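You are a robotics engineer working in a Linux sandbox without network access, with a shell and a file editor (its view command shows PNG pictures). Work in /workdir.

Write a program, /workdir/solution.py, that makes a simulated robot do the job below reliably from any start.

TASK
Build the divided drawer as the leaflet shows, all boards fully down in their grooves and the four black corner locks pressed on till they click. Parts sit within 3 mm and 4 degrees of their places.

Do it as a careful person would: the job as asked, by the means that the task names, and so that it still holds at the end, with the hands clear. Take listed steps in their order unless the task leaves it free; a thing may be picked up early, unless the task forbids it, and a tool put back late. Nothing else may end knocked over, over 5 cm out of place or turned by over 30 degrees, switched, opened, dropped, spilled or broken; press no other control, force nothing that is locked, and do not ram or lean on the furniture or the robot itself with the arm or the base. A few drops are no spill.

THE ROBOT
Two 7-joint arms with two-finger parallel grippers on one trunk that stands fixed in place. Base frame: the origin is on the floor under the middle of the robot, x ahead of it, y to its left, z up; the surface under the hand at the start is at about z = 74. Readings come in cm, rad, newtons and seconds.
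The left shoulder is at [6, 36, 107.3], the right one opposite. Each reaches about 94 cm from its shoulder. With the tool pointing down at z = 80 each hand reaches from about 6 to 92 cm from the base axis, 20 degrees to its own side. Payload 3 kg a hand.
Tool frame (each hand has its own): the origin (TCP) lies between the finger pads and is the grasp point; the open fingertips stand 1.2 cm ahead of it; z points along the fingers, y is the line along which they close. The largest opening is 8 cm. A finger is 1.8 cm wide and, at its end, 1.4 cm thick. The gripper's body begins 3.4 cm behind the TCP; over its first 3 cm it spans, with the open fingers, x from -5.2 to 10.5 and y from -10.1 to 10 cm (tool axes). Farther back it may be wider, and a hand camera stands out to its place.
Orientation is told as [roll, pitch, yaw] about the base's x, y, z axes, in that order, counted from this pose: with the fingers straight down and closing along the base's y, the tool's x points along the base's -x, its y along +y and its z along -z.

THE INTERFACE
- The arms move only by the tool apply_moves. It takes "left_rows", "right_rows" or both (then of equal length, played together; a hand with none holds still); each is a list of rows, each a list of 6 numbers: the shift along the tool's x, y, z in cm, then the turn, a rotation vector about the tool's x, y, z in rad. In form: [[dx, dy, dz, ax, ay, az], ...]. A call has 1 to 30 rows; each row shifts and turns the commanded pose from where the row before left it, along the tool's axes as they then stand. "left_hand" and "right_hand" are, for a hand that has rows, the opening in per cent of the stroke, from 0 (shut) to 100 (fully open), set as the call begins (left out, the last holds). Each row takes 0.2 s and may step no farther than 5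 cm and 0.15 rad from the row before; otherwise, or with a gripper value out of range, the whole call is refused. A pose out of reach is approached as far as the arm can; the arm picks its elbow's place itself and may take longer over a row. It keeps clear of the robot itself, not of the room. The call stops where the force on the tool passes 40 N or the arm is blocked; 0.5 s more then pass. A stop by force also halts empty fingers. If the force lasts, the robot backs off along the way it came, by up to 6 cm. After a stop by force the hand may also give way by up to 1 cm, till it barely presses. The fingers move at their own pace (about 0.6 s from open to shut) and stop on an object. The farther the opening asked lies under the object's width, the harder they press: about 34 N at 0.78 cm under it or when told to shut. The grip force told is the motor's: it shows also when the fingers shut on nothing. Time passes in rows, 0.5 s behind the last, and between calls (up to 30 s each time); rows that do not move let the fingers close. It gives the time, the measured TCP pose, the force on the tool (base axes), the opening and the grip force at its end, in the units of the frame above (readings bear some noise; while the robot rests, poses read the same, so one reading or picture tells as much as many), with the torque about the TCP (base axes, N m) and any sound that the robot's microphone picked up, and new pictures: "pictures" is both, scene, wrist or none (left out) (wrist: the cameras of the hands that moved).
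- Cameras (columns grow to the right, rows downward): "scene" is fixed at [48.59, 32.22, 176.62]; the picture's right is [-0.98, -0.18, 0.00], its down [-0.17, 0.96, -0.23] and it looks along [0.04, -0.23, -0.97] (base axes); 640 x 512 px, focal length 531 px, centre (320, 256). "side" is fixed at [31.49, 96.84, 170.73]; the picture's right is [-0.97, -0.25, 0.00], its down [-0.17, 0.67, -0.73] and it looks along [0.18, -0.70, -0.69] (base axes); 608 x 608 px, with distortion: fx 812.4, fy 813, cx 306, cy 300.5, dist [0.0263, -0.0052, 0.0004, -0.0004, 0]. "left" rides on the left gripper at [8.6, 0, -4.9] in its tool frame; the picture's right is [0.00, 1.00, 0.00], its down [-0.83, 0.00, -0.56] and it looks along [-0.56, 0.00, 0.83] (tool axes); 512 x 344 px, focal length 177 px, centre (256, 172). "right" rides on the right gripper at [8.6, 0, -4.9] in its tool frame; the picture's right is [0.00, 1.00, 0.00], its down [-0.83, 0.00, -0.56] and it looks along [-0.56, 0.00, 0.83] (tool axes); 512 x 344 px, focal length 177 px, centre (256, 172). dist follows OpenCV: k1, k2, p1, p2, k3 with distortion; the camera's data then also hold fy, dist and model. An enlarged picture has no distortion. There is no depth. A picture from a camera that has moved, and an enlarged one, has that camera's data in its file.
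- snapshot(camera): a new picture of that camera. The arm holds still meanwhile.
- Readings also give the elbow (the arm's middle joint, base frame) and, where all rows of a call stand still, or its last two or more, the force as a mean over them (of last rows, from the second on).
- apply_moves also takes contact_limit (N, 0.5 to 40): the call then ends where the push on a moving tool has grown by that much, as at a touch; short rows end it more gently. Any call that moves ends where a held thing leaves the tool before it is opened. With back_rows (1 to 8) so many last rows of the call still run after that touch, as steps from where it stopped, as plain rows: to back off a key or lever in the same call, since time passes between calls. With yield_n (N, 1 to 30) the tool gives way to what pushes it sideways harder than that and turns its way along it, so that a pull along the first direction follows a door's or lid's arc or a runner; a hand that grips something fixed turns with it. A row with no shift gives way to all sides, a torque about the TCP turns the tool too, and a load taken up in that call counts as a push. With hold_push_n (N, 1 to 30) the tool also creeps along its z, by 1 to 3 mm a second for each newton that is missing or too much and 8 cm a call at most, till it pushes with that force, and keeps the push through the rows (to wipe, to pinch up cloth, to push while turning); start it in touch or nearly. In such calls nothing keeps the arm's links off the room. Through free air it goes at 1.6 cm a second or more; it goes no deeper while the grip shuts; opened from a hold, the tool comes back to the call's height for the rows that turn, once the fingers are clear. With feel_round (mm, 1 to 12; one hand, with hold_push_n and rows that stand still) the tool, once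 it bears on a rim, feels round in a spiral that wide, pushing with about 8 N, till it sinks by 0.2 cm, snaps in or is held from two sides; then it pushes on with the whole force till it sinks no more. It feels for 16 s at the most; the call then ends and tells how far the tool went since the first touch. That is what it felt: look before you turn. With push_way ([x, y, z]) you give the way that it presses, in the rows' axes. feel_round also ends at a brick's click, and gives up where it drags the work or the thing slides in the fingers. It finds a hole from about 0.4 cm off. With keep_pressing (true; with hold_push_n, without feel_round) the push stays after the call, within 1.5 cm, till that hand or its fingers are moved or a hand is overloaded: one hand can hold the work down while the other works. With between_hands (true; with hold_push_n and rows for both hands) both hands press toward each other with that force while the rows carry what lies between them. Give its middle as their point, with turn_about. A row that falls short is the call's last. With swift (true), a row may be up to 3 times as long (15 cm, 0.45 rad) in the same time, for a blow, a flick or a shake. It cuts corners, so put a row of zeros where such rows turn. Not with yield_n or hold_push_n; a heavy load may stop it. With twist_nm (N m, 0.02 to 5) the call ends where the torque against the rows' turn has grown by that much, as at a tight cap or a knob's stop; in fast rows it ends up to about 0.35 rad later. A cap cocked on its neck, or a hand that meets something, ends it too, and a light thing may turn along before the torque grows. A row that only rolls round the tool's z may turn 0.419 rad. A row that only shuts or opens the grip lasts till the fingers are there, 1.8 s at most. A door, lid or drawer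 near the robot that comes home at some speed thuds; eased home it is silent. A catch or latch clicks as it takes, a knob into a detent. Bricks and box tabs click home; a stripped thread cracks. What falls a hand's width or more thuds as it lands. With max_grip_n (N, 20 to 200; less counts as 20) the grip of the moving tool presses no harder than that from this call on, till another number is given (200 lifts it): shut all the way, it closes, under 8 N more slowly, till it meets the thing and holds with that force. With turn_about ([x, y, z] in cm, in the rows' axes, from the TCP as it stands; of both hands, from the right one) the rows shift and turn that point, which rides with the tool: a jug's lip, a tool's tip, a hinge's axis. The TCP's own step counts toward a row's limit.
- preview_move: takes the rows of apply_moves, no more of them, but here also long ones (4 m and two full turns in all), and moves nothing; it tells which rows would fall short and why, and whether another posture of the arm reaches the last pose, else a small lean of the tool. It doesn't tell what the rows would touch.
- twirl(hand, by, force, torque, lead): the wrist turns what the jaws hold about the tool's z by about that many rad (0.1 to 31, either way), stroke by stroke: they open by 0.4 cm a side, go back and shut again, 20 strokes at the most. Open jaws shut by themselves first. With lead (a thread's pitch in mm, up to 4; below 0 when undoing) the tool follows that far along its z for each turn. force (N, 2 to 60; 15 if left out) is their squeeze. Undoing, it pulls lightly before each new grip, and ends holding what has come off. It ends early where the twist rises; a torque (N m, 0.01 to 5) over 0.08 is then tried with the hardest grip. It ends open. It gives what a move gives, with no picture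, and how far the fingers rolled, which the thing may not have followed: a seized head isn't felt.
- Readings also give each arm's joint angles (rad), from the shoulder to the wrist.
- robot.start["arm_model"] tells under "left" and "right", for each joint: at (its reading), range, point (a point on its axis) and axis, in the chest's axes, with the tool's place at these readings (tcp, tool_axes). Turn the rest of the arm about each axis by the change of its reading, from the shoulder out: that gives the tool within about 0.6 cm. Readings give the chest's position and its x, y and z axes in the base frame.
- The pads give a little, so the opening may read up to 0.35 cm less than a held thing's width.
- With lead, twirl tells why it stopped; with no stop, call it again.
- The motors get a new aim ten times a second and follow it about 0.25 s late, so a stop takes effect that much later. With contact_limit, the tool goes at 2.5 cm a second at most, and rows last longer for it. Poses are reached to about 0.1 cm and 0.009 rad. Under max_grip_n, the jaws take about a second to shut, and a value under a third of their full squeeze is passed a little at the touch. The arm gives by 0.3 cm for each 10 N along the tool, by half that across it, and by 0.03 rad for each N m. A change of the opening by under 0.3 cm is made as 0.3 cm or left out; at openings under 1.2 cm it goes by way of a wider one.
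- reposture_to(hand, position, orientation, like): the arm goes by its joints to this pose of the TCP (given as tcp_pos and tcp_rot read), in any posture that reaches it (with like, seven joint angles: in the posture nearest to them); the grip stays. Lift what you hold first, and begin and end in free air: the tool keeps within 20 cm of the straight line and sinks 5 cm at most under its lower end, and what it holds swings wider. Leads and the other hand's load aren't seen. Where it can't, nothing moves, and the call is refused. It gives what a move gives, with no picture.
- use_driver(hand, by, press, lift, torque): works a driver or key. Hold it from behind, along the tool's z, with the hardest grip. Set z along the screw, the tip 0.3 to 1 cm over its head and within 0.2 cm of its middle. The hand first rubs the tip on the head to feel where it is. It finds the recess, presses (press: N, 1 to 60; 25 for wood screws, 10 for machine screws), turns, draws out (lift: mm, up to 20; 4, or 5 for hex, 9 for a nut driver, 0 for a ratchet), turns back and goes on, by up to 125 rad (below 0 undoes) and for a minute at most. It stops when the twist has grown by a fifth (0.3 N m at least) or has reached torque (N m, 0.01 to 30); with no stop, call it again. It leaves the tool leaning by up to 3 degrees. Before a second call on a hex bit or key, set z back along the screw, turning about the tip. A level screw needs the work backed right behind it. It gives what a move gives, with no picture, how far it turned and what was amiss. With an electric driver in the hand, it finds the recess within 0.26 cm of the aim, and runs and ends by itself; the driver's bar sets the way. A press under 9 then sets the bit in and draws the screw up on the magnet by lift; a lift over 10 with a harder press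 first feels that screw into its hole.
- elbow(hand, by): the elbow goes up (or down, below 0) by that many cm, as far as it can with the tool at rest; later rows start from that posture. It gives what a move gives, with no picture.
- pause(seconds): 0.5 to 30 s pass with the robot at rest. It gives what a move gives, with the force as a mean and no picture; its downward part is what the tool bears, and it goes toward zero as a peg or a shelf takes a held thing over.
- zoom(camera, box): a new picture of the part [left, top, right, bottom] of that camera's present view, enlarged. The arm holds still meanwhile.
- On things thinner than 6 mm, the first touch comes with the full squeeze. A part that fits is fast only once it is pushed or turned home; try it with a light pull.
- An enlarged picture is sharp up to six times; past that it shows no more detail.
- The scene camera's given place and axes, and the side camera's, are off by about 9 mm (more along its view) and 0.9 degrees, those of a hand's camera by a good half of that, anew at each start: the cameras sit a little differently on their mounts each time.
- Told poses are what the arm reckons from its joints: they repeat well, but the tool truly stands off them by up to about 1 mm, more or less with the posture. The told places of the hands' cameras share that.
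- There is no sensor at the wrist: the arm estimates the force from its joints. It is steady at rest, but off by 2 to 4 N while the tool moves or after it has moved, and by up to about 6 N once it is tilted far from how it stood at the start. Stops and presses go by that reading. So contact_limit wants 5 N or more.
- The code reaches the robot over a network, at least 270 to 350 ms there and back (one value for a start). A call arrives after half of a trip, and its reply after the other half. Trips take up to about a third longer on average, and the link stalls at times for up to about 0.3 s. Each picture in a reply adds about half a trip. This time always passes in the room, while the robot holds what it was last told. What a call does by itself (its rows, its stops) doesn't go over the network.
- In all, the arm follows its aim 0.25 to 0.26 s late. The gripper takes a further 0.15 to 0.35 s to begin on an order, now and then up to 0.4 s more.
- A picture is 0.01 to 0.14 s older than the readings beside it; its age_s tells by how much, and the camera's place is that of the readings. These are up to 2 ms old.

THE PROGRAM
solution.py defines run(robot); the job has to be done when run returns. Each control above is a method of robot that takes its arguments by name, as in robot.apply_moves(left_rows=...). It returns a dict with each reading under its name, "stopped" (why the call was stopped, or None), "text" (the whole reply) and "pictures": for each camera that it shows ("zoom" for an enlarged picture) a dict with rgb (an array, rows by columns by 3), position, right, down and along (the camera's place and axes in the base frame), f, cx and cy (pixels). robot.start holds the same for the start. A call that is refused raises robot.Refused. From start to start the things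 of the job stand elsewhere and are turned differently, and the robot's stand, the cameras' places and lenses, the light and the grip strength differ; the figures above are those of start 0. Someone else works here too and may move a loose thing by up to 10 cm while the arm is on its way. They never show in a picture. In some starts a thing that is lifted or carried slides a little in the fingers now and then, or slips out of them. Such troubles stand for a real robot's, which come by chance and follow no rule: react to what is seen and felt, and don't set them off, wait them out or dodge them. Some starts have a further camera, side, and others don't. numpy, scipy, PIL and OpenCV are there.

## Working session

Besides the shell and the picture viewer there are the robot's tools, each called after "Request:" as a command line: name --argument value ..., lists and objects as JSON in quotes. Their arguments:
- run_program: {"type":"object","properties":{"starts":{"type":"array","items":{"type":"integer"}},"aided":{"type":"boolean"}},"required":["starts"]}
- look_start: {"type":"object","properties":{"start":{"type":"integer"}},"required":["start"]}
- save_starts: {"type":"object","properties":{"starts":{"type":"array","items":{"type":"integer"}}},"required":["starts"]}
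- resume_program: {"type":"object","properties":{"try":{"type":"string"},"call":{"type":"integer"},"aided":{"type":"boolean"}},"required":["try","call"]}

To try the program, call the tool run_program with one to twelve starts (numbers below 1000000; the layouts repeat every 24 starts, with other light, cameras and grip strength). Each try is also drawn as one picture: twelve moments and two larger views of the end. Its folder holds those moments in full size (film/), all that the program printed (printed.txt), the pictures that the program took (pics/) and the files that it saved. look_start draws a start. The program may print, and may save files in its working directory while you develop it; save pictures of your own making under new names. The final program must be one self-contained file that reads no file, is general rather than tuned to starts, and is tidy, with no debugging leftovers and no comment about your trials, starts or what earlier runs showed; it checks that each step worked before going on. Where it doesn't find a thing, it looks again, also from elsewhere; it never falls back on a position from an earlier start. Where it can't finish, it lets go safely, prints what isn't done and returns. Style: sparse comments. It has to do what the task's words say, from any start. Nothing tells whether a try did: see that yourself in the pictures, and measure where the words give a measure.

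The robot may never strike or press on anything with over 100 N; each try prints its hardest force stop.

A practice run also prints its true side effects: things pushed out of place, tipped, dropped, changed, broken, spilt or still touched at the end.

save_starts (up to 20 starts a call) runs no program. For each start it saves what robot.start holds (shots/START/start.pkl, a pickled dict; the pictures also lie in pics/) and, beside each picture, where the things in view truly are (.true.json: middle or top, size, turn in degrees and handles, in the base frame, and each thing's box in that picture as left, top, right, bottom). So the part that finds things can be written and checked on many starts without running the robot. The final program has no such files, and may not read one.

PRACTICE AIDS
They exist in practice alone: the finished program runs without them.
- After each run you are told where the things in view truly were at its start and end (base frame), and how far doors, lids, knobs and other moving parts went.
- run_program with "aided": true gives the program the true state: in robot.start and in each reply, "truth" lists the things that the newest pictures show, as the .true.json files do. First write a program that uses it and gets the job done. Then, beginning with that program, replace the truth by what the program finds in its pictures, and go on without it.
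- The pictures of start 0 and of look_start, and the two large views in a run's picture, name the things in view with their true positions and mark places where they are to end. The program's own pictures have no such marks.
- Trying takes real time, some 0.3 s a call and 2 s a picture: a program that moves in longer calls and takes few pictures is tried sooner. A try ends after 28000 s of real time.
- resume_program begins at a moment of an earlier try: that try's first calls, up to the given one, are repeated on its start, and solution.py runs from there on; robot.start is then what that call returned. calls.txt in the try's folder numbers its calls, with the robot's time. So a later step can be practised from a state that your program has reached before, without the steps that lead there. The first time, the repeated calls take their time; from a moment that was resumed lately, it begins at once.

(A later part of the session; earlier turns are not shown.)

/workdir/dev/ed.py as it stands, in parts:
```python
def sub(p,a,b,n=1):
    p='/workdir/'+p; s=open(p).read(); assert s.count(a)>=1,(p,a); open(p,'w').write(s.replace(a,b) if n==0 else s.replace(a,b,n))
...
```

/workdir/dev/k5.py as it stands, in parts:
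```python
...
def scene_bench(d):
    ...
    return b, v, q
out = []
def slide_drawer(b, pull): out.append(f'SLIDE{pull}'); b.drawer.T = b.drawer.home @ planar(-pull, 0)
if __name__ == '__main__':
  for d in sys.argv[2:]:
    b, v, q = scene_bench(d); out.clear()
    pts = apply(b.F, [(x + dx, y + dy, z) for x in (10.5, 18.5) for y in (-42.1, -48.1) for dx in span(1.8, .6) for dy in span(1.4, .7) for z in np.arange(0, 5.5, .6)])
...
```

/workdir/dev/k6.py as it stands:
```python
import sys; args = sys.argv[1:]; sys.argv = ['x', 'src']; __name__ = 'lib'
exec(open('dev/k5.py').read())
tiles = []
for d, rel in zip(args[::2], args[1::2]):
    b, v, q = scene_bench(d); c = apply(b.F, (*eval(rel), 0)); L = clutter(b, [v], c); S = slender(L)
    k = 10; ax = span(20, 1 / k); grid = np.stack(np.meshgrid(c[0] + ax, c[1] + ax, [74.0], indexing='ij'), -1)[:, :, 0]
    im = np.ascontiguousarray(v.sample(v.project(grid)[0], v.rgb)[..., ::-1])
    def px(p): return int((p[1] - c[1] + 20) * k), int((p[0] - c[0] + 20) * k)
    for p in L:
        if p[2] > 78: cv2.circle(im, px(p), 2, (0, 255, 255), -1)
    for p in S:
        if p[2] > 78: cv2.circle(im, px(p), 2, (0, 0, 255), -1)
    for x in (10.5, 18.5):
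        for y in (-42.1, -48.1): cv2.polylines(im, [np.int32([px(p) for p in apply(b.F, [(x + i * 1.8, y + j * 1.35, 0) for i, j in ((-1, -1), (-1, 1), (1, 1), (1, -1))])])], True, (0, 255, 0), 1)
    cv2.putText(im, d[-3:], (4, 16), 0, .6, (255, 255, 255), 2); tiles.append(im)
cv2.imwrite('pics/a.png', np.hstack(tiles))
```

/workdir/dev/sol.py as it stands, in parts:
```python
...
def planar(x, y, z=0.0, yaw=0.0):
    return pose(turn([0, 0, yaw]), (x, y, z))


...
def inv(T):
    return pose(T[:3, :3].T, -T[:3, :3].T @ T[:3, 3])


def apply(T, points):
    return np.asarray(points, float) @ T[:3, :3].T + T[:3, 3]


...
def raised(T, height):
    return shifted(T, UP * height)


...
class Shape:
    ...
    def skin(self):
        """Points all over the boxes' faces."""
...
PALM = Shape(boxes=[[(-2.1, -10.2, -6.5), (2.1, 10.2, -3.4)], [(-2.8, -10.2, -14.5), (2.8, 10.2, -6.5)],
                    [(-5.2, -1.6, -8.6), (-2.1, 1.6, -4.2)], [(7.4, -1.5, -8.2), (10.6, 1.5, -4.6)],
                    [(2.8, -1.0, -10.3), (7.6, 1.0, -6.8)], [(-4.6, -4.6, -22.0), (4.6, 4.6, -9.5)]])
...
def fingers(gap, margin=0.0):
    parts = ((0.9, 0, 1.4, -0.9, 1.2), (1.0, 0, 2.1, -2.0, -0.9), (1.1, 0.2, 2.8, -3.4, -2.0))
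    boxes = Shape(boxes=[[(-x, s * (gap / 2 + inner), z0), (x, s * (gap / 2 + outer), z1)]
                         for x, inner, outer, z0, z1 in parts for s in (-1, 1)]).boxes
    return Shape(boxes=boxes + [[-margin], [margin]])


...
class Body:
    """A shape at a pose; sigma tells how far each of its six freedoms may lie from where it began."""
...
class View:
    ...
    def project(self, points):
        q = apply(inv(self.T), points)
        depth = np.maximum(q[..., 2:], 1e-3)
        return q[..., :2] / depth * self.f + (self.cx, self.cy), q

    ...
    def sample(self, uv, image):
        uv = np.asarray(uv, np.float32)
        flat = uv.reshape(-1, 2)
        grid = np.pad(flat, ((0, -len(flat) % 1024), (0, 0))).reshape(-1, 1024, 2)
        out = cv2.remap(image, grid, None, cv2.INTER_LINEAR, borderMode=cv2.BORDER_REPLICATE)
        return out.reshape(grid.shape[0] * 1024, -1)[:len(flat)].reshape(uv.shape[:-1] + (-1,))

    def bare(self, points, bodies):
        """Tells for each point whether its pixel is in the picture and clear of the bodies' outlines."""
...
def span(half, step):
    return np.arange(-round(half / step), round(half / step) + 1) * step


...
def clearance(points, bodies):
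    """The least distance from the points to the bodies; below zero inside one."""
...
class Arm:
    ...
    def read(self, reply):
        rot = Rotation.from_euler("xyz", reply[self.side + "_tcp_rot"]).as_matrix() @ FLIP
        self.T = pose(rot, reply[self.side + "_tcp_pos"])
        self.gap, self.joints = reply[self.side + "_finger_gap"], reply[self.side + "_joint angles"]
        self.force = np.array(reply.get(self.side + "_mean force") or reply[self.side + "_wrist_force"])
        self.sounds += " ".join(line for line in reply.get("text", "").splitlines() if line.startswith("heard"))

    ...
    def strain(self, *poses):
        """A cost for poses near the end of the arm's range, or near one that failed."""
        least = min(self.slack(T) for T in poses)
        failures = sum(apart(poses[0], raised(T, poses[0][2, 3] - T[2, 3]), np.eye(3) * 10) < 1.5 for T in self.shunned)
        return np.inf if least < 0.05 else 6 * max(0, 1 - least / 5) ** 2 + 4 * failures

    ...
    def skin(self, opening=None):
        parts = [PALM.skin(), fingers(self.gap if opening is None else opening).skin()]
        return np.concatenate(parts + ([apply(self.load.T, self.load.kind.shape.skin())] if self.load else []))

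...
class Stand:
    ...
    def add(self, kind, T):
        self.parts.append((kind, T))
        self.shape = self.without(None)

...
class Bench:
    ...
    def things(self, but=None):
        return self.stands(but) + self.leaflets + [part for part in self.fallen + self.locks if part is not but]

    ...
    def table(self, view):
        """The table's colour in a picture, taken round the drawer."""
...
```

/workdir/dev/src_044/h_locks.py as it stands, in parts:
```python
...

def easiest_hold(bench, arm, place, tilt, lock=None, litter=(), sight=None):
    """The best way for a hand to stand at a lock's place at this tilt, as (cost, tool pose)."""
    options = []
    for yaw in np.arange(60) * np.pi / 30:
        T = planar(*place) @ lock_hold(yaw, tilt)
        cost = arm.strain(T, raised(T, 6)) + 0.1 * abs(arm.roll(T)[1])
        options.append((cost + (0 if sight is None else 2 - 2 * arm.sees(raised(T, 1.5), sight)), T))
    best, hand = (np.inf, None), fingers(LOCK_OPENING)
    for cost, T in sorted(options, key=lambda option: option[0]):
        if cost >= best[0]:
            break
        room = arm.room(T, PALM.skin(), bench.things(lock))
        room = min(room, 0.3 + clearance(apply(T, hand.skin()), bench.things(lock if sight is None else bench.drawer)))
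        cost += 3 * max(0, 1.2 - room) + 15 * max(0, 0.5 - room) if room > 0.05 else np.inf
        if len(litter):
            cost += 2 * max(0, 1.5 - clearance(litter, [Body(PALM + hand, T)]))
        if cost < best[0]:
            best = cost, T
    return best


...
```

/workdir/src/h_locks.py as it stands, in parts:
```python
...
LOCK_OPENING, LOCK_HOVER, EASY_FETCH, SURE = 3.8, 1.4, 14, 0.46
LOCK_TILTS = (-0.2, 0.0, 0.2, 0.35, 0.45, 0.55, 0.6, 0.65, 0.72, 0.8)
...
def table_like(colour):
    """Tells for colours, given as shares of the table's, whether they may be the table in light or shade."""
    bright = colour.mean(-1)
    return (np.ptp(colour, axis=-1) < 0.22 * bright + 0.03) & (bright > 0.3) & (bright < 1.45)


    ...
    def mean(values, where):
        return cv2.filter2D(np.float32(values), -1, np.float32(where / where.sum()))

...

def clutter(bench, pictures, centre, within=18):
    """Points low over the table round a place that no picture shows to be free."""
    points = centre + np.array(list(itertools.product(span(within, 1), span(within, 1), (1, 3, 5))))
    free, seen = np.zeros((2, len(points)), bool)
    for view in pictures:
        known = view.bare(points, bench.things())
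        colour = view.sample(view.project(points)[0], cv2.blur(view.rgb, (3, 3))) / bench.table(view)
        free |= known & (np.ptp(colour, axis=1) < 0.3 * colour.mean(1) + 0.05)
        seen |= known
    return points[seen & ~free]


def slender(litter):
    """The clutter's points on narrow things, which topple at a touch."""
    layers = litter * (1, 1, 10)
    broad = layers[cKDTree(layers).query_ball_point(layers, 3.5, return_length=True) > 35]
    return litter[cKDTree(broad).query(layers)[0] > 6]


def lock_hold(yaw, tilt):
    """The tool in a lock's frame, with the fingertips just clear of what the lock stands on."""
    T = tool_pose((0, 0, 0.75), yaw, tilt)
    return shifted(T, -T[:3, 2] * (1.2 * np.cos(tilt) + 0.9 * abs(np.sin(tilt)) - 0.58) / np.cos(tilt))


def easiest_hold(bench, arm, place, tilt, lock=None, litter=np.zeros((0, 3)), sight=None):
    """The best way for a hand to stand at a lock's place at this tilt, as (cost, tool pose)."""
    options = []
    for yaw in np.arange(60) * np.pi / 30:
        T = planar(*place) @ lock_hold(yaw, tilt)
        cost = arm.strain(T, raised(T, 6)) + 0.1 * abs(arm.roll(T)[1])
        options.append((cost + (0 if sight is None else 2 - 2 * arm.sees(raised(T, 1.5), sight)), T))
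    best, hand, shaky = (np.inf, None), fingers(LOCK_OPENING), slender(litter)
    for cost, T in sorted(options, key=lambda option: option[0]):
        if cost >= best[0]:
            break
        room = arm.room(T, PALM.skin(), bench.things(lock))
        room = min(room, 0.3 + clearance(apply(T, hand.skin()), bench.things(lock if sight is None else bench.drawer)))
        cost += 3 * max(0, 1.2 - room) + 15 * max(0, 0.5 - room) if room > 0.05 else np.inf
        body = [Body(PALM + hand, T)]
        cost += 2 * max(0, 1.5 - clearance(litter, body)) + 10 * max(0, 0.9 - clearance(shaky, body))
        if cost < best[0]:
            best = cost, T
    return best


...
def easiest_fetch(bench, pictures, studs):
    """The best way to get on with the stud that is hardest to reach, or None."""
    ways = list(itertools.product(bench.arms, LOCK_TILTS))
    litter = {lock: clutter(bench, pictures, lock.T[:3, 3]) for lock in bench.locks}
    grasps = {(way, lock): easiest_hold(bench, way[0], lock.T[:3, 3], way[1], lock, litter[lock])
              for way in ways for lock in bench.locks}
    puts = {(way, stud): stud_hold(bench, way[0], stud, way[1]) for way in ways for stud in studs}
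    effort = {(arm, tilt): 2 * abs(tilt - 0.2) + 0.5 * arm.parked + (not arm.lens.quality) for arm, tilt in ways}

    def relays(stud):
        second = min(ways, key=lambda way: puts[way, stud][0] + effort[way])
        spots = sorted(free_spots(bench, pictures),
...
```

View /workdir/pics/a.png

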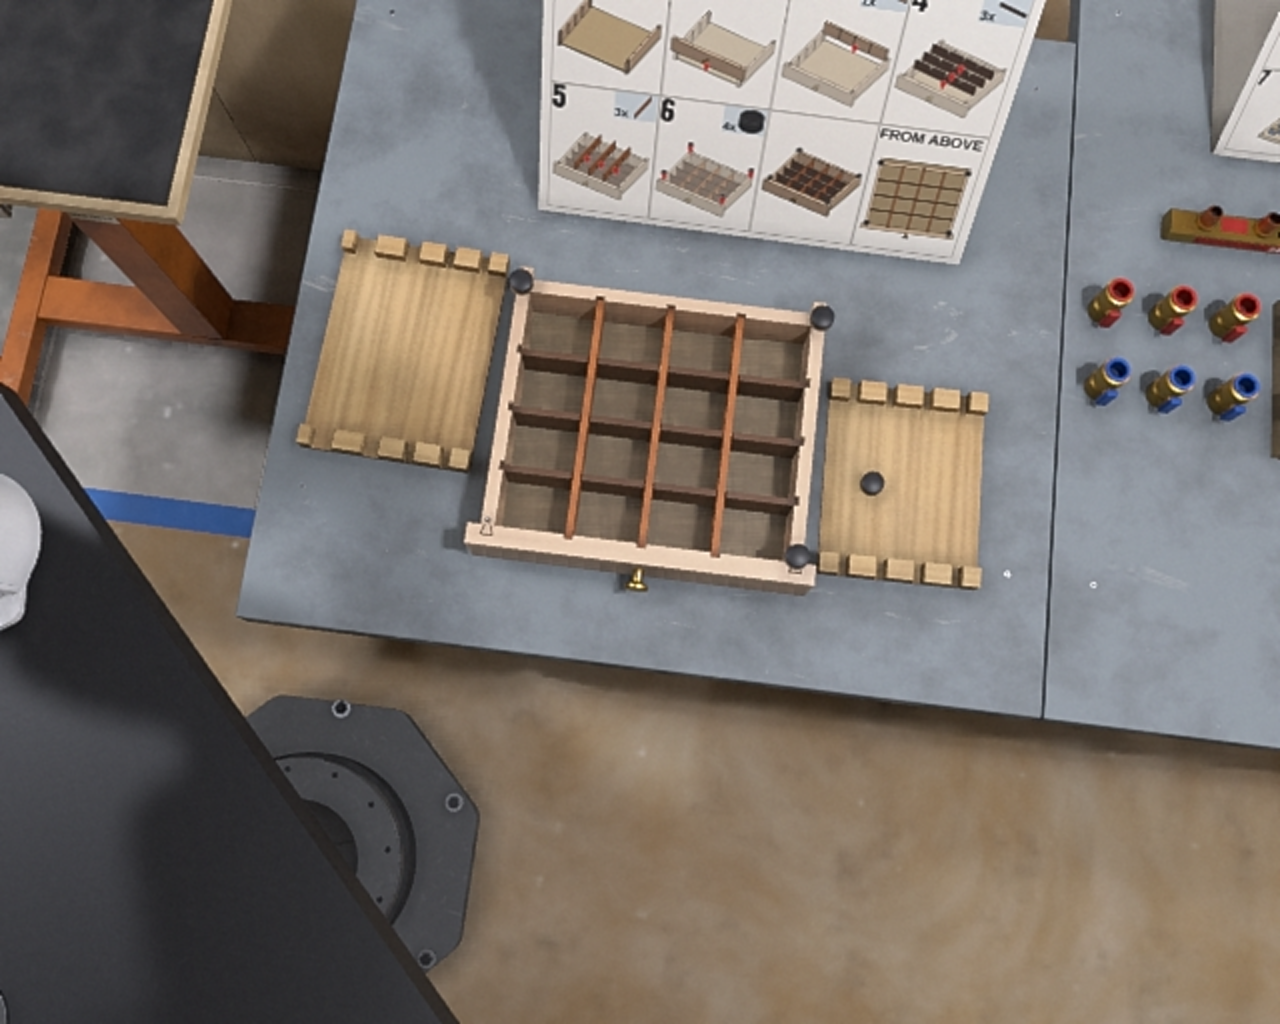

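```bash
cd /workdir && cat dev/layouts.py | head -30; cat > dev/k7.py <<'EOF'
import sys; args = sys.argv[1:]; sys.argv = ['x', 'src']; __name__ = 'lib'
exec(open('dev/k5.py').read())
for d in args:
    b, v, q = scene_bench(d)
    pts = apply(b.F, [(x + dx, y + dy, z) for x in (10.5, 18.5) for y in (-42.1, -48.1) for dx in span(1.8, .6) for dy in span(1.4, .7) for z in np.arange(0, 5.5, .6)])
    for lock in b.true_locks:
        rel = apply(inv(b.F), lock.T[:3, 3])
        if rel[1] > -26 or rel[0] < 0: continue
        b.locks = list(b.true_locks); L = clutter(b, [v], lock.T[:3, 3]); S = slender(L); arm = b.arms[1]
        print(d[-3:], rel[:2], 'dist', round(np.linalg.norm(arm.shoulder - lock.T[:3, 3]), 1), len(L), len(S))
        for tilt in LOCK_TILTS:
            row = []
            for yaw in np.arange(120) * np.pi / 60:
                T = planar(*lock.T[:3, 3]) @ lock_hold(yaw, tilt); s = arm.strain(T, raised(T, 6))
                if not np.isfinite(s): continue
                room = min(arm.room(T, PALM.skin(), b.things(lock)), .3 + clearance(apply(T, fingers(3.8).skin()), b.things(lock)))
                if room < .05: continue
                body = [Body(PALM + fingers(3.8), T)]
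                row.append((round(np.degrees(yaw)), round(s + 3 * max(0, 1.2 - room) + 15 * max(0, .5 - room), 1), round(clearance(pts, body), 1), round(clearance(S, body), 1)))
            if row: print('  t', tilt, ' '.join('%d:%.1f/%.1f/%.1f' % r for r in sorted(row, key=lambda r: r[1] + 10 * max(0, 1 - r[2]))[:3]))
EOF
python3 dev/k7.py runs/038_start204 runs/038_start214 runs/044_start300
```

```text
import json,glob,numpy as np
def layout(s):
    s%=24
    th={}
    for f in glob.glob(f'/workdir/shots/{s}/pics/*.true.json'):
        for t in json.load(open(f))['things']: th[(t['name'],tuple(t['centre']))]=t
    T=list(th.values())
    if s%24==12: T.append(dict(name='drawer base',centre=[73.25,3.6,77.4],yaw=-90.))
    if s%24==19: T.append(dict(name='drawer base',centre=[48.25,-1.4,77.4],yaw=-90.))
    b=[t for t in T if t['name']=='drawer base'][0]
    a=np.radians(b['yaw']+90); O=np.array(b['centre'][:2])-0.75*np.array([np.cos(a),np.sin(a)])
    return O,a,TTraceback (most recent call last):
  File "/workdir/dev/k7.py", line 4, in <module>
    b, v, q = scene_bench(d)
              ~~~~~~~~~~~^^^
  File "<string>", line 11, in scene_bench
IndexError: list index out of range
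```

```bash
cd /workdir && ls -d runs/*start{204,214,300,228,202,211,222}; python3 dev/k7.py $(ls -d runs/*start{204,214,300})
```

```text
runs/035_start202
runs/035_start204
runs/035_start211
runs/036_start202
runs/036_start204
runs/037_start202
runs/037_start204
runs/038_start214
runs/038_start222
runs/039_start228
runs/040_start228
runs/041_start228
runs/044_start300
204 [ 15.1 -32.5] dist 88.4 214 214
  t -0.2 3:2.8/-0.1/0.4 6:2.8/-0.2/0.2 0:3.1/-0.3/-0.0
  t 0.2 183:2.8/-0.1/0.4 186:2.8/-0.2/0.2 180:3.1/-0.3/-0.0
  t 0.35 246:4.9/1.3/0.4 243:5.6/1.0/0.2 249:5.7/1.3/0.7
  t 0.45 249:4.0/0.6/0.1 246:3.4/0.5/-0.1 252:4.8/0.6/0.1
  t 0.55 198:3.0/-0.2/0.4 249:3.2/-0.2/-0.5 246:3.0/-0.3/-0.7
  t 0.6 246:2.7/-0.7/-1.0 243:3.9/-0.6/-1.2 249:3.0/-0.7/-0.8
  t 0.65 246:2.6/-0.8/-1.3 249:2.8/-0.8/-1.1 252:3.7/-0.8/-0.9
  t 0.72 246:3.1/-0.9/-1.4 249:3.3/-1.1/-1.5 255:4.8/-1.0/-1.1
  t 0.8 246:3.8/-1.1/-1.4 255:5.9/-1.0/-1.2 207:9.0/-0.8/-0.5
204 [ 15.1 -32.5] dist 88.4 216 216
  t -0.2 3:2.8/-0.1/0.1 6:2.8/-0.2/0.1 0:3.1/-0.3/-0.0
  t 0.2 183:2.8/-0.1/0.1 186:2.8/-0.2/0.1 180:3.1/-0.3/-0.0
  t 0.35 246:4.9/1.3/0.4 243:5.6/1.0/0.2 249:5.7/1.3/0.7
  t 0.45 249:4.0/0.6/0.1 246:3.4/0.5/-0.1 252:4.8/0.6/0.1
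  t 0.55 198:2.9/-0.2/0.1 249:3.2/-0.2/-0.5 246:3.0/-0.3/-0.7
  t 0.6 159:3.6/-0.5/-0.7 246:2.7/-0.7/-1.0 243:3.9/-0.6/-1.2
  t 0.65 159:5.6/-0.5/-0.7 246:2.6/-0.8/-1.3 249:2.8/-0.8/-1.1
  t 0.72 246:3.1/-0.9/-1.4 204:8.2/-0.5/-0.1 207:6.2/-0.8/-0.4
  t 0.8 246:3.8/-1.1/-1.5 207:6.9/-0.8/-0.5 255:5.9/-1.0/-1.2Traceback (most recent call last):
  File "/workdir/dev/k7.py", line 4, in <module>
    b, v, q = scene_bench(d)
              ~~~~~~~~~~~^^^
  File "<string>", line 11, in scene_bench
IndexError: list index out of range
```

```bash
cd /workdir && cat > dev/k8.py <<'EOF'
import sys; args = sys.argv[1:]; sys.argv = ['x', 'src']; __name__ = 'lib'
exec(open('dev/k5.py').read())
rows = []
for d in args:
    b, v, q = scene_bench(d); c = apply(b.F, (14.5, -45, 2.5)); u = v.project(c)[0].round().astype(int)
    crop = np.pad(v.rgb, ((60, 60), (60, 60), (0, 0)))[u[1] + 60 - 45:u[1] + 60 + 45, u[0] + 60 - 60:u[0] + 60 + 45]
    col = cv2.blur(crop, (3, 3)) / b.table(v); m = np.ptp(col, axis=2) >= .3 * col.mean(2) + .05
    k = 4; im = cv2.resize(crop[..., ::-1], None, fx=k, fy=k, interpolation=cv2.INTER_CUBIC); mm = cv2.resize(np.uint8(m) * 255, None, fx=k, fy=k, interpolation=cv2.INTER_NEAREST)
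    mm = np.ascontiguousarray(np.dstack([mm] * 3) // 2 + im // 2)
    for x in (10.5, 18.5):
        for y in (-42.1, -48.1):
            for z in (0, 5.4):
                p = v.project(apply(b.F, [(x + i * 1.8, y + j * 1.35, z) for i, j in ((-1, -1), (-1, 1), (1, 1), (1, -1))]))[0] - u + (60, 45)
                cv2.polylines(mm, [np.int32((p + .5) * k)], True, (0, 255, 0) if z else (0, 0, 255), 1)
    cv2.putText(im, d[-3:], (4, 16), 0, .6, (255, 255, 255), 2); rows.append(np.vstack([im, mm]))
cv2.imwrite('pics/a.png', np.hstack(rows))
EOF
python3 dev/k8.py runs/035_start204 runs/038_start214 runs/044_start300 runs/035_start211
```

```text
(no output)
```

View /workdir/pics/a.png

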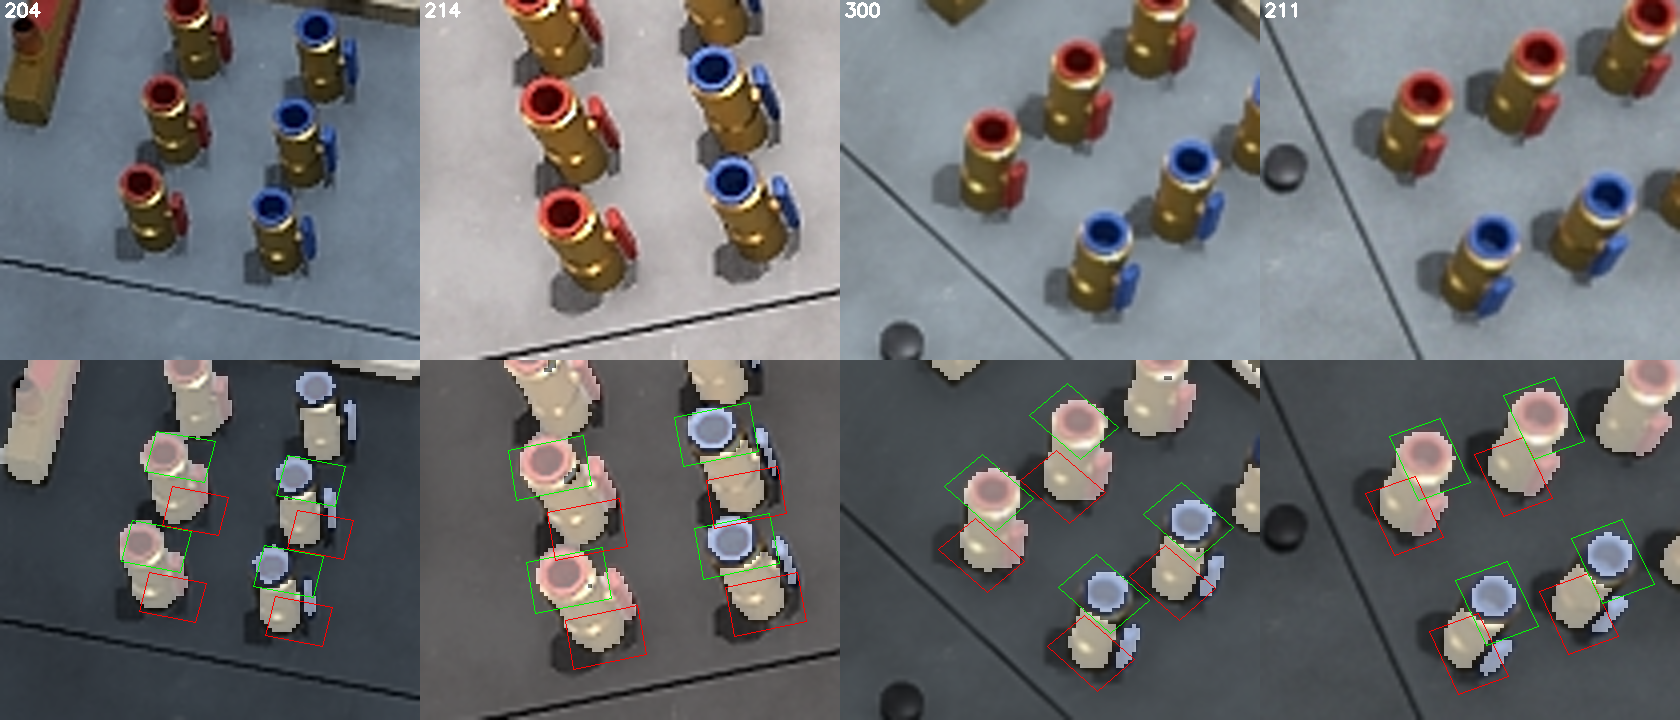

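```bash
cd /workdir && cat dev/ed.py && python3 - <<'EOF'
exec(open('dev/ed.py').read())
p='src/h_locks.py'
s=open(p).read()
a=s.index('def clutter('); b=s.index('def lock_hold')
s=s[:a]+'''def clutter(bench, pictures, centre, within, narrow=False):
    """Points of the coloured things that stand round a place; with narrow, only of those with table all round."""
    axis = span(within, 0.7)
    points = centre + np.stack(np.meshgrid(axis, axis, (0.5, 2.0, 3.6, 5.2), indexing="ij"), -1)
    free, seen, table = np.zeros((3, *points.shape[:3]), bool)
    for view in pictures:
        known = view.bare(points, bench.things())
        colour = view.sample(view.project(points)[0], cv2.blur(view.rgb, (3, 3))) / bench.table(view)
        free |= known & (np.ptp(colour, axis=-1) < 0.3 * colour.mean(-1) + 0.05)
        table |= known & table_like(colour)
        seen |= known
    solid = seen & ~free
    feet = ndimage.binary_dilation(solid[..., 0])
    if narrow:
        feet &= ndimage.binary_closing(table[..., 0], iterations=6)
    return points[solid & feet[..., None]]


'''+s[b:]
open(p,'w').write(s)
sub(p,'lock=None, litter=np.zeros((0, 3)), sight=None)','lock=None, litter=(), sight=None)')
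sub(p,'    best, hand, shaky = (np.inf, None), fingers(LOCK_OPENING), slender(litter)\n','    best, hand = (np.inf, None), fingers(LOCK_OPENING)\n')
sub(p,'''        body = [Body(PALM + hand, T)]
        cost += 2 * max(0, 1.5 - clearance(litter, body)) + 10 * max(0, 0.9 - clearance(shaky, body))
''','''        if len(litter):
            room = clearance(litter, [Body(PALM + hand, T)])
            cost += 2 * max(0, 1.5 - room) + 15 * max(0, 0.6 - room)
''')
sub(p,'clutter(bench, pictures, lock.T[:3, 3]) for lock','clutter(bench, pictures, lock.T[:3, 3], 22, True) for lock')
sub('dev/k5.py',"""    pts = apply(b.F, [(x + dx, y + dy, z) for x in (10.5, 18.5) for y in (-42.1, -48.1) for dx in span(1.8, .6) for dy in span(1.4, .7) for z in np.arange(0, 5.5, .6)])
""","    pts = valves(b)\n")
sub('dev/k5.py',"out = []\n","""out = []
def valves(b):
    one = [(.45 + 1.35 * np.cos(a), 1.35 * np.sin(a), z) for a in np.arange(16) * np.pi / 8 for z in np.arange(0, 5.5, .6)] + [(-1.8, y, z) for y in (-.4, .4) for z in (1.5, 2.5, 3.5, 4.3)]
    return apply(b.F, np.concatenate([np.add(one, (x, y, 0)) for x in (10.5, 18.5) for y in (-42.1, -48.1)]))
""")
s=open('dev/k7.py').read()
a=s.index('    pts = apply'); b=s.index('    for lock in')
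s=s[:a]+'    pts = valves(b)\n'+s[b:]
s=s.replace("L = clutter(b, [v], lock.T[:3, 3]); S = slender(L)","L = clutter(b, [v], lock.T[:3, 3], 22); S = clutter(b, [v], lock.T[:3, 3], 22, True)")
open('dev/k7.py','w').write(s)
EOF
python3 dev/k7.py runs/035_start204 runs/038_start214 runs/044_start300 runs/035_start211 runs/035_start202
```

```text
def sub(p,a,b,n=1):
    p='/workdir/'+p; s=open(p).read(); assert s.count(a)>=1,(p,a); open(p,'w').write(s.replace(a,b) if n==0 else s.replace(a,b,n))
def cut(p,a,z,b):
    p='/workdir/'+p; s=open(p).read(); i=s.index(a); j=s.index(z,i) if z else len(s); open(p,'w').write(s[:i]+b+s[j:])
204 [ 15.1 -32.5] dist 88.4 643 411
  t -0.2 6:2.8/0.3/0.6 3:2.8/0.2/0.3 9:2.8/-0.2/0.1
  t 0.2 186:2.8/0.3/0.6 183:2.8/0.2/0.3 189:2.8/-0.2/0.1
  t 0.35 246:4.9/1.5/1.2 243:5.6/1.4/1.0 249:5.7/1.7/1.2
  t 0.45 249:4.0/1.0/0.5 246:3.4/0.9/0.5 252:4.8/0.9/0.4
  t 0.55 198:3.0/0.2/0.4 246:3.0/0.1/-0.3 249:3.2/0.1/-0.3
  t 0.6 246:2.7/-0.3/-0.7 249:3.0/-0.3/-0.7 243:3.9/-0.3/-0.7
  t 0.65 246:2.6/-0.5/-1.1 249:2.8/-0.5/-1.1 243:3.7/-0.6/-1.1
  t 0.72 246:3.1/-0.8/-0.9 252:4.1/-0.7/-0.7 249:3.3/-0.8/-0.9
  t 0.8 252:4.5/-0.9/-0.9 246:3.8/-1.0/-1.4 255:5.9/-0.8/-0.7
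214 [  3.3 -35.5] dist 77.6 632 474
  t -0.2 84:0.0/1.3/1.0 87:0.0/1.7/1.4 90:0.0/2.1/1.8
  t 0.0 75:0.0/1.0/0.6 78:0.0/1.4/1.1 81:0.0/1.9/1.5
  t 0.2 72:0.0/1.4/1.1 75:0.0/1.8/1.5 78:0.0/2.3/2.0
  t 0.35 66:0.0/1.1/0.9 69:0.0/1.6/1.4 72:0.0/2.1/1.8
  t 0.45 63:0.0/1.1/1.0 66:0.0/1.6/1.4 69:0.0/2.1/1.9
  t 0.55 66:0.0/2.2/1.9 69:0.0/2.6/2.4 72:0.0/3.1/2.9
  t 0.6 69:0.0/2.9/2.7 72:0.0/3.4/3.1 75:0.0/3.9/3.6
  t 0.65 72:0.0/3.7/3.4 75:0.0/4.2/3.9 78:0.0/4.6/4.3
  t 0.72 75:1.0/4.5/4.2 78:1.0/5.0/4.7 81:1.0/5.0/5.0
  t 0.8 183:2.5/5.0/5.0 180:2.7/5.0/5.0 186:2.9/5.0/5.0
214 [ 19.6 -33.1] dist 92.4 707 458
  t 0.45 147:5.8/0.8/0.8 150:5.4/0.6/0.7 165:4.1/0.4/0.2
  t 0.55 144:4.2/0.9/1.0 138:5.3/1.0/1.1 141:4.7/0.9/1.1
  t 0.6 144:3.4/0.9/1.0 138:4.5/1.1/1.2 141:3.9/0.9/1.1
  t 0.65 141:3.3/1.0/1.1 138:3.8/1.1/1.2 144:3.2/0.9/1.0
  t 0.72 141:3.8/1.0/1.1 138:3.9/1.2/1.3 135:4.0/1.6/1.6
  t 0.8 135:10.8/1.8/1.9 138:11.7/1.4/1.4 132:12.2/2.2/2.3
300 [ 15.1 -32.5] dist 88.4 574 367
  t -0.2 6:2.8/0.3/0.0 3:2.8/0.2/0.4 9:2.8/-0.2/-0.1
  t 0.2 186:2.8/0.3/0.0 183:2.8/0.2/0.4 189:2.8/-0.2/-0.1
  t 0.35 246:4.9/1.5/1.9 243:5.6/1.4/1.7 249:5.7/1.7/2.1
  t 0.45 249:4.0/1.0/1.3 246:3.4/0.9/1.2 252:4.8/0.9/1.5
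  t 0.55 198:2.1/0.2/0.1 246:3.0/0.1/0.5 249:3.2/0.1/0.6
  t 0.6 201:3.8/0.1/-0.0 198:3.0/-0.1/0.3 162:1.3/-0.4/-0.5
  t 0.65 159:1.7/-0.2/-0.3 162:1.7/-0.4/-0.5 204:5.3/-0.1/-0.2
  t 0.72 156:6.0/0.4/0.2 159:8.1/0.0/-0.2 162:6.3/-0.3/-0.5
  t 0.8 246:3.8/-1.0/-0.7 252:4.9/-0.9/-0.7 255:5.9/-0.8/-0.6
211 [ 15.2 -29.5] dist 65.9 402 189
  t -0.2 0:0.0/1.3/1.8 3:0.0/1.5/1.5 6:0.0/1.6/1.3
  t 0.0 0:0.0/1.6/1.2 3:0.0/1.4/1.1 6:0.0/1.4/1.2
  t 0.2 42:0.0/3.4/3.7 45:0.0/3.9/4.2 48:0.0/4.4/4.4
  t 0.35 147:0.0/2.6/2.4 150:0.0/2.2/2.2 153:0.0/1.9/2.0
  t 0.45 144:0.0/3.4/3.2 147:0.0/2.9/2.8 150:0.0/2.6/2.4
  t 0.55 258:0.0/2.4/2.4 261:0.0/2.4/2.5 264:0.0/2.4/2.5
  t 0.6 258:0.0/1.9/1.9 261:0.0/1.8/1.9 264:0.0/1.8/2.0
  t 0.65 258:0.0/1.4/1.4 261:0.0/1.3/1.4 264:0.0/1.3/1.4
  t 0.72 255:0.7/1.1/0.9 252:0.9/1.3/1.2 249:1.3/1.0/1.2
  t 0.8 255:1.4/0.4/0.4 252:1.8/0.4/0.7 258:1.1/0.3/0.0
211 [ 19.9 -35.9] dist 69.9 702 499
  t -0.2 57:0.0/1.1/0.9 60:0.0/1.0/1.3 63:0.0/1.0/1.2
  t 0.0 54:0.0/1.0/1.3 57:0.0/0.9/1.0 60:0.0/0.7/0.8
  t 0.2 30:0.0/1.4/1.6 33:0.0/1.6/1.8 36:0.0/1.9/2.1
  t 0.35 39:4.1/2.5/2.8 33:5.0/2.2/2.5 36:5.6/2.3/2.7
  t 0.45 168:1.1/-0.2/-0.3 171:0.3/-0.4/-0.4 174:0.0/-0.5/-0.6
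  t 0.55 165:0.9/0.2/0.0 168:0.2/0.0/-0.1 171:0.0/-0.2/-0.3
  t 0.6 168:0.0/0.1/-0.0 165:0.7/-0.0/0.1 171:0.0/-0.1/-0.2
  t 0.65 168:0.0/-0.1/0.0 171:0.0/-0.1/-0.1 174:0.0/-0.1/-0.3
  t 0.72 177:0.0/-0.4/-0.4 180:0.0/-0.4/-0.6 165:0.0/-0.5/-0.3
  t 0.8 183:1.1/-0.6/-0.6 186:1.4/-0.7/-0.8 174:1.1/-0.8/-0.7
202 [ 16.1 -34.2] dist 75.4 470 327
  t -0.2 270:0.0/2.9/2.7 273:0.0/3.0/2.7 276:0.0/3.0/2.8
  t 0.0 81:0.0/1.2/0.9 84:0.0/1.0/0.8 267:0.0/1.7/1.3
  t 0.2 45:0.0/1.0/0.8 48:0.0/1.4/1.1 51:0.0/1.8/1.5
  t 0.35 39:0.0/1.0/0.7 42:0.0/1.4/1.1 45:0.0/1.8/1.5
  t 0.45 45:0.0/2.3/2.0 48:0.0/2.7/2.4 51:0.0/3.1/2.7
  t 0.55 57:0.0/4.1/3.9 60:0.0/4.2/4.0 63:0.0/4.3/4.2
  t 0.6 63:0.0/4.4/4.2 66:0.0/4.5/4.3 69:0.0/4.6/4.5
  t 0.65 66:0.0/4.5/4.3 69:0.0/4.7/4.5 72:0.0/4.8/4.6
  t 0.72 69:0.0/4.7/4.5 72:0.0/4.9/4.7 75:0.0/5.0/4.9
  t 0.8 129:1.1/3.3/3.3 132:1.1/2.8/2.9 135:1.1/2.3/2.4
```

```bash
cd /workdir && (python3 dev/k5.py src $(ls -d runs/035_start2* runs/038_start21[2-7]) > /tmp/a.txt 2>&1 &  python3 dev/k5.py src $(ls -d runs/038_start21[89] runs/038_start22* runs/039_start22[4-7] runs/039_start229 runs/039_start23*) > /tmp/b.txt 2>&1; wait); cat /tmp/a.txt /tmp/b.txt | sed -E 's/\[([-0-9]+),([-0-9]+)\]/\1,\2/g' | cut -c1-170
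```

```text
200 8 0.72 l-18,-14>1 t0.35 c2 | r-20,-28>0 t0.35 c2 | r8,-37>3 t0.72 c6 V2.0 | r12,-30>2 t0.60 c12
201 9 0.77 r-17,-26>3 t0.20 c1 | r-7,-35>1 t0.20 c1 | r7,-36>0 t0.20 c0 | r18,-16>2 t0.00 c2
202 10 0.76 l-16,-19>0 t0.20 c1 | r-20,-30>1 t0.20 c1 | r16,-34>3 t0.20 c1 | r10,-18>2 t0.20 c1
203 11 0.71 l-18,-25>1 t0.45 c2 | r-19,-36>0 t0.72 c3 | r0,-35>2 t0.55 c1 | SLIDE2.0 | l22,-17>3 t0.60 c15
204 12 0.77 r-18,-28>1 t0.35 c2 | l-17,-14>0 t0.20 c2 | l-16,-8>2 t0.20 c1 | r15,-32>3 t0.35 c6 V0.1
205 13 0.77 r14,-34>1 t0.20 c1 V1.2 | l-18,-30>0 t0.20 c1 | l-15,-37>2 t0.20 c1 | r21,-30>3 t0.20 c1
206 14 0.76 r-16,-9>0 t0.20 c1 | r-16,-32>1 t0.35 c1 | l-19,-18>3 t0.20 c1 | l-18,-23>2 t0.20 c1
207 15 0.77 r-14,-35>1 t0.20 c1 | l-19,-25>0 t0.20 c1 | r16,-31>2 t0.20 c1 | r-17,-12>3 t-0.20 c5
208 16 0.75 r16,-32>0 t0.20 c1 | r8,-19>1 t0.55 c1 | l-16,-17>3 t0.20 c1 | l-17,-6>2 t-0.20 c5
209 17 0.78 l-19,-8>1 t0.35 c3 | l-17,-3>3 t0.20 c1 | r-18,-29>0 t0.35 c2 | r4,-35>2 t0.55 c4
210 18 0.79 r-16,-30>3 t0.20 c1 | r-20,-19>1 t0.20 c0 | l-18,4>2 t0.00 c3 | r19,-8>0 t-0.20 c6
211 19 0.75 r15,-30>0 t0.20 c1 | r20,-36>1 t0.20 c0 V1.9 | r-5,-35>3 t0.20 c1 | r-18,-31>2 t0.55 c1
212 20 0.75 l-17,-2>0 t0.20 c2 | r-13,-34>1 t0.35 c1 | r-15,-29>3 t0.20 c1 | r18,-34>2 t0.55 c1 V1.7
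213 21 0.8 l-19,-24>0 t0.35 c1 | r-15,-36>1 t0.35 c1 | r13,-31>3 t0.20 c1 | r13,-23>2 t0.20 c1
214 22 0.79 r-16,-30>0 t0.72 c7 | r3,-36>1 t-0.20 c2 | r-18,-9>3 t-0.20 c4 | r20,-33>2 t0.60 c5 V0.6
215 23 0.71 l-16,-5>0 t0.35 c1 | r-17,-29>1 t0.35 c1 | r2,-36>3 t0.20 c1 | r19,-16>2 t-0.20 c5
216 0 0.76 r19,-32>1 t0.20 c1 | l-17,-25>0 t0.20 c1 | r8,-36>2 t0.20 c1 V1.1 | r17,-17>3 t0.00 c3
217 1 0.76 r-18,-27>1 t0.20 c1 | r11,-35>0 t0.65 c4 | r18,-21>2 t0.20 c1 | r22,-15>3 t0.45 c2
218 2 0.76 r-18,-24>1 t0.20 c1 | r15,-24>0 t0.35 c2 | r19,-31>2 t0.20 c0 | r21,-26>3 t0.20 c1
219 3 0.76 r21,-25>3 t0.20 c1 | r-11,-37>0 t0.20 c1 | r-19,-21>1 t0.35 c1 | SLIDE-3.3 | r-18,-6>2 t0.35 c3
220 4 0.71 r-16,-32>3 t0.20 c1 | r17,-24>1 t0.20 c0 | r18,-8>2 t0.20 c1 | SLIDE-4.2 | r-17,-2>0 t0.20 c23
221 5 0.76 r17,-22>0 t0.20 c1 | r-18,-32>1 t0.35 c1 | r-17,-2>3 t0.20 c1 | r-15,-11>2 t0.20 c1
222 6 0.78 r-12,-36>3 t0.20 c1 | r-16,-24>1 t0.20 c0 | r16,-34>0 t0.20 c1 V1.6 | SLIDE-3.3 | r-17,-9>2 t0.20 c21
223 7 0.81 r17,-29>0 t0.20 c1 | r-16,-24>1 t0.35 c1 | r-16,-30>3 t0.35 c1 | r-16,-35>2 t0.35 c1
224 8 0.79 l-18,-14>1 t0.20 c2 | r-20,-28>0 t0.35 c2 | r8,-37>3 t0.65 c6 V1.8 | r12,-30>2 t0.60 c12
225 9 0.77 r-17,-26>3 t0.20 c1 | r-7,-35>1 t0.20 c0 | r7,-36>0 t0.20 c0 V1.6 | r18,-16>2 t0.00 c2
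226 10 0.74 l-16,-19>0 t0.20 c1 | r16,-34>1 t0.20 c1 V1.4 | r-20,-30>3 t0.20 c1 | r10,-18>2 t0.20 c1
227 11 0.73 l-18,-25>1 t0.20 c4 | r-19,-36>0 t0.55 c5 | r0,-35>2 t0.45 c1 | SLIDE2.0 | l22,-17>3 t0.60 c15
229 13 0.77 r21,-30>1 t0.20 c1 | l-18,-30>0 t0.20 c1 | l-15,-37>2 t0.20 c1 | r14,-34>3 t0.20 c1
230 14 0.8 r-16,-9>0 t0.20 c1 | r-16,-32>1 t0.35 c1 | r-18,-23>3 t0.35 c1 | r-19,-18>2 t0.20 c1
231 15 0.78 r-14,-35>1 t0.20 c1 | l-19,-25>0 t0.20 c1 | l-17,-12>2 t0.20 c1 | r16,-31>3 t0.20 c1
232 16 0.76 r16,-32>0 t0.20 c1 | r-17,-6>1 t0.20 c1 | l-16,-17>3 t0.20 c1 | r8,-19>2 t0.20 c2
233 17 0.76 l-19,-8>1 t0.35 c3 | l-17,-3>3 t0.20 c1 | r-18,-29>0 t0.35 c2 | r4,-35>2 t0.60 c5
234 18 0.79 r-16,-30>3 t0.20 c1 | r-20,-19>1 t0.35 c2 | r19,-8>2 t-0.20 c6 | r-18,4>0 t-0.20 c8
235 19 0.79 r15,-30>0 t0.20 c1 | r20,-36>1 t0.20 c0 V1.9 | r-5,-35>3 t0.20 c1 | r-18,-31>2 t0.55 c1
```

```bash
cd /workdir && python3 - <<'EOF'
exec(open('dev/ed.py').read())
sub('src/h_locks.py','15 * max(0, 0.6 - room)\n        if cost < best','15 * max(0, 0.9 - room)\n        if cost < best')
EOF
(python3 dev/k5.py src runs/035_start204 runs/038_start220 runs/038_start222 runs/038_start214 runs/044_start300 > /tmp/a.txt 2>&1 &  python3 dev/k5.py dev/src_044 runs/035_start204 runs/038_start220 runs/038_start222 > /tmp/b.txt 2>&1; wait); cat /tmp/a.txt /tmp/b.txt | cut -c1-170
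sed -i 's/L = clutter(b, \[v\], c); S = slender(L)/L = clutter(b, [v], c, 22); S = clutter(b, [v], c, 22, True)/' dev/k6.py; python3 dev/k6.py runs/038_start220 '(-17,-2)' runs/038_start222 '(-17,-9)' runs/035_start204 '(15,-32)' runs/035_start207 '(-17,-12)'
```

```text
204 12 0.77 r[-18,-28]>1 t0.35 c2 | l[-17,-14]>0 t0.20 c2 | l[-16,-8]>2 t0.20 c1 | r[15,-32]>3 t0.35 c7 V1.5
220 4 0.71 r[-16,-32]>3 t0.20 c1 | r[17,-24]>1 t0.20 c0 | r[18,-8]>2 t0.20 c1 | SLIDE-4.2 | r[-17,-2]>0 t0.20 c27
222 6 0.78 r[-12,-36]>3 t0.20 c1 | r[-16,-24]>1 t0.20 c0 | r[16,-34]>0 t0.20 c1 V1.6 | SLIDE-3.3 | r[-17,-9]>2 t0.20 c26
214 22 0.79 r[-16,-30]>0 t0.72 c7 | r[3,-36]>1 t-0.20 c2 | r[-18,-9]>3 t-0.20 c4 | r[20,-33]>2 t0.65 c5 V0.9
300 12 0.77 r[-18,-28]>1 t0.35 c2 | l[-17,-14]>0 t0.20 c2 | l[-16,-8]>2 t0.20 c1 | r[15,-32]>3 t0.45 c6 V0.9
204 12 0.77 r[-18,-28]>1 t0.35 c2 | l[-16,-8]>0 t0.20 c6 | r[15,-32]>2 t0.45 c4 V0.1 | r[-17,-14]>3 t0.20 c5
220 4 0.71 r[-16,-32]>3 t0.20 c1 | r[17,-24]>1 t0.20 c0 | r[18,-8]>2 t0.20 c1 | SLIDE-4.2 | r[-17,-2]>0 t0.20 c7
222 6 0.78 r[-12,-36]>3 t0.20 c1 | r[-16,-24]>1 t0.20 c0 | r[16,-34]>0 t0.20 c1 V1.4 | SLIDE-4.2 | r[-17,-9]>2 t0.35 c7
```

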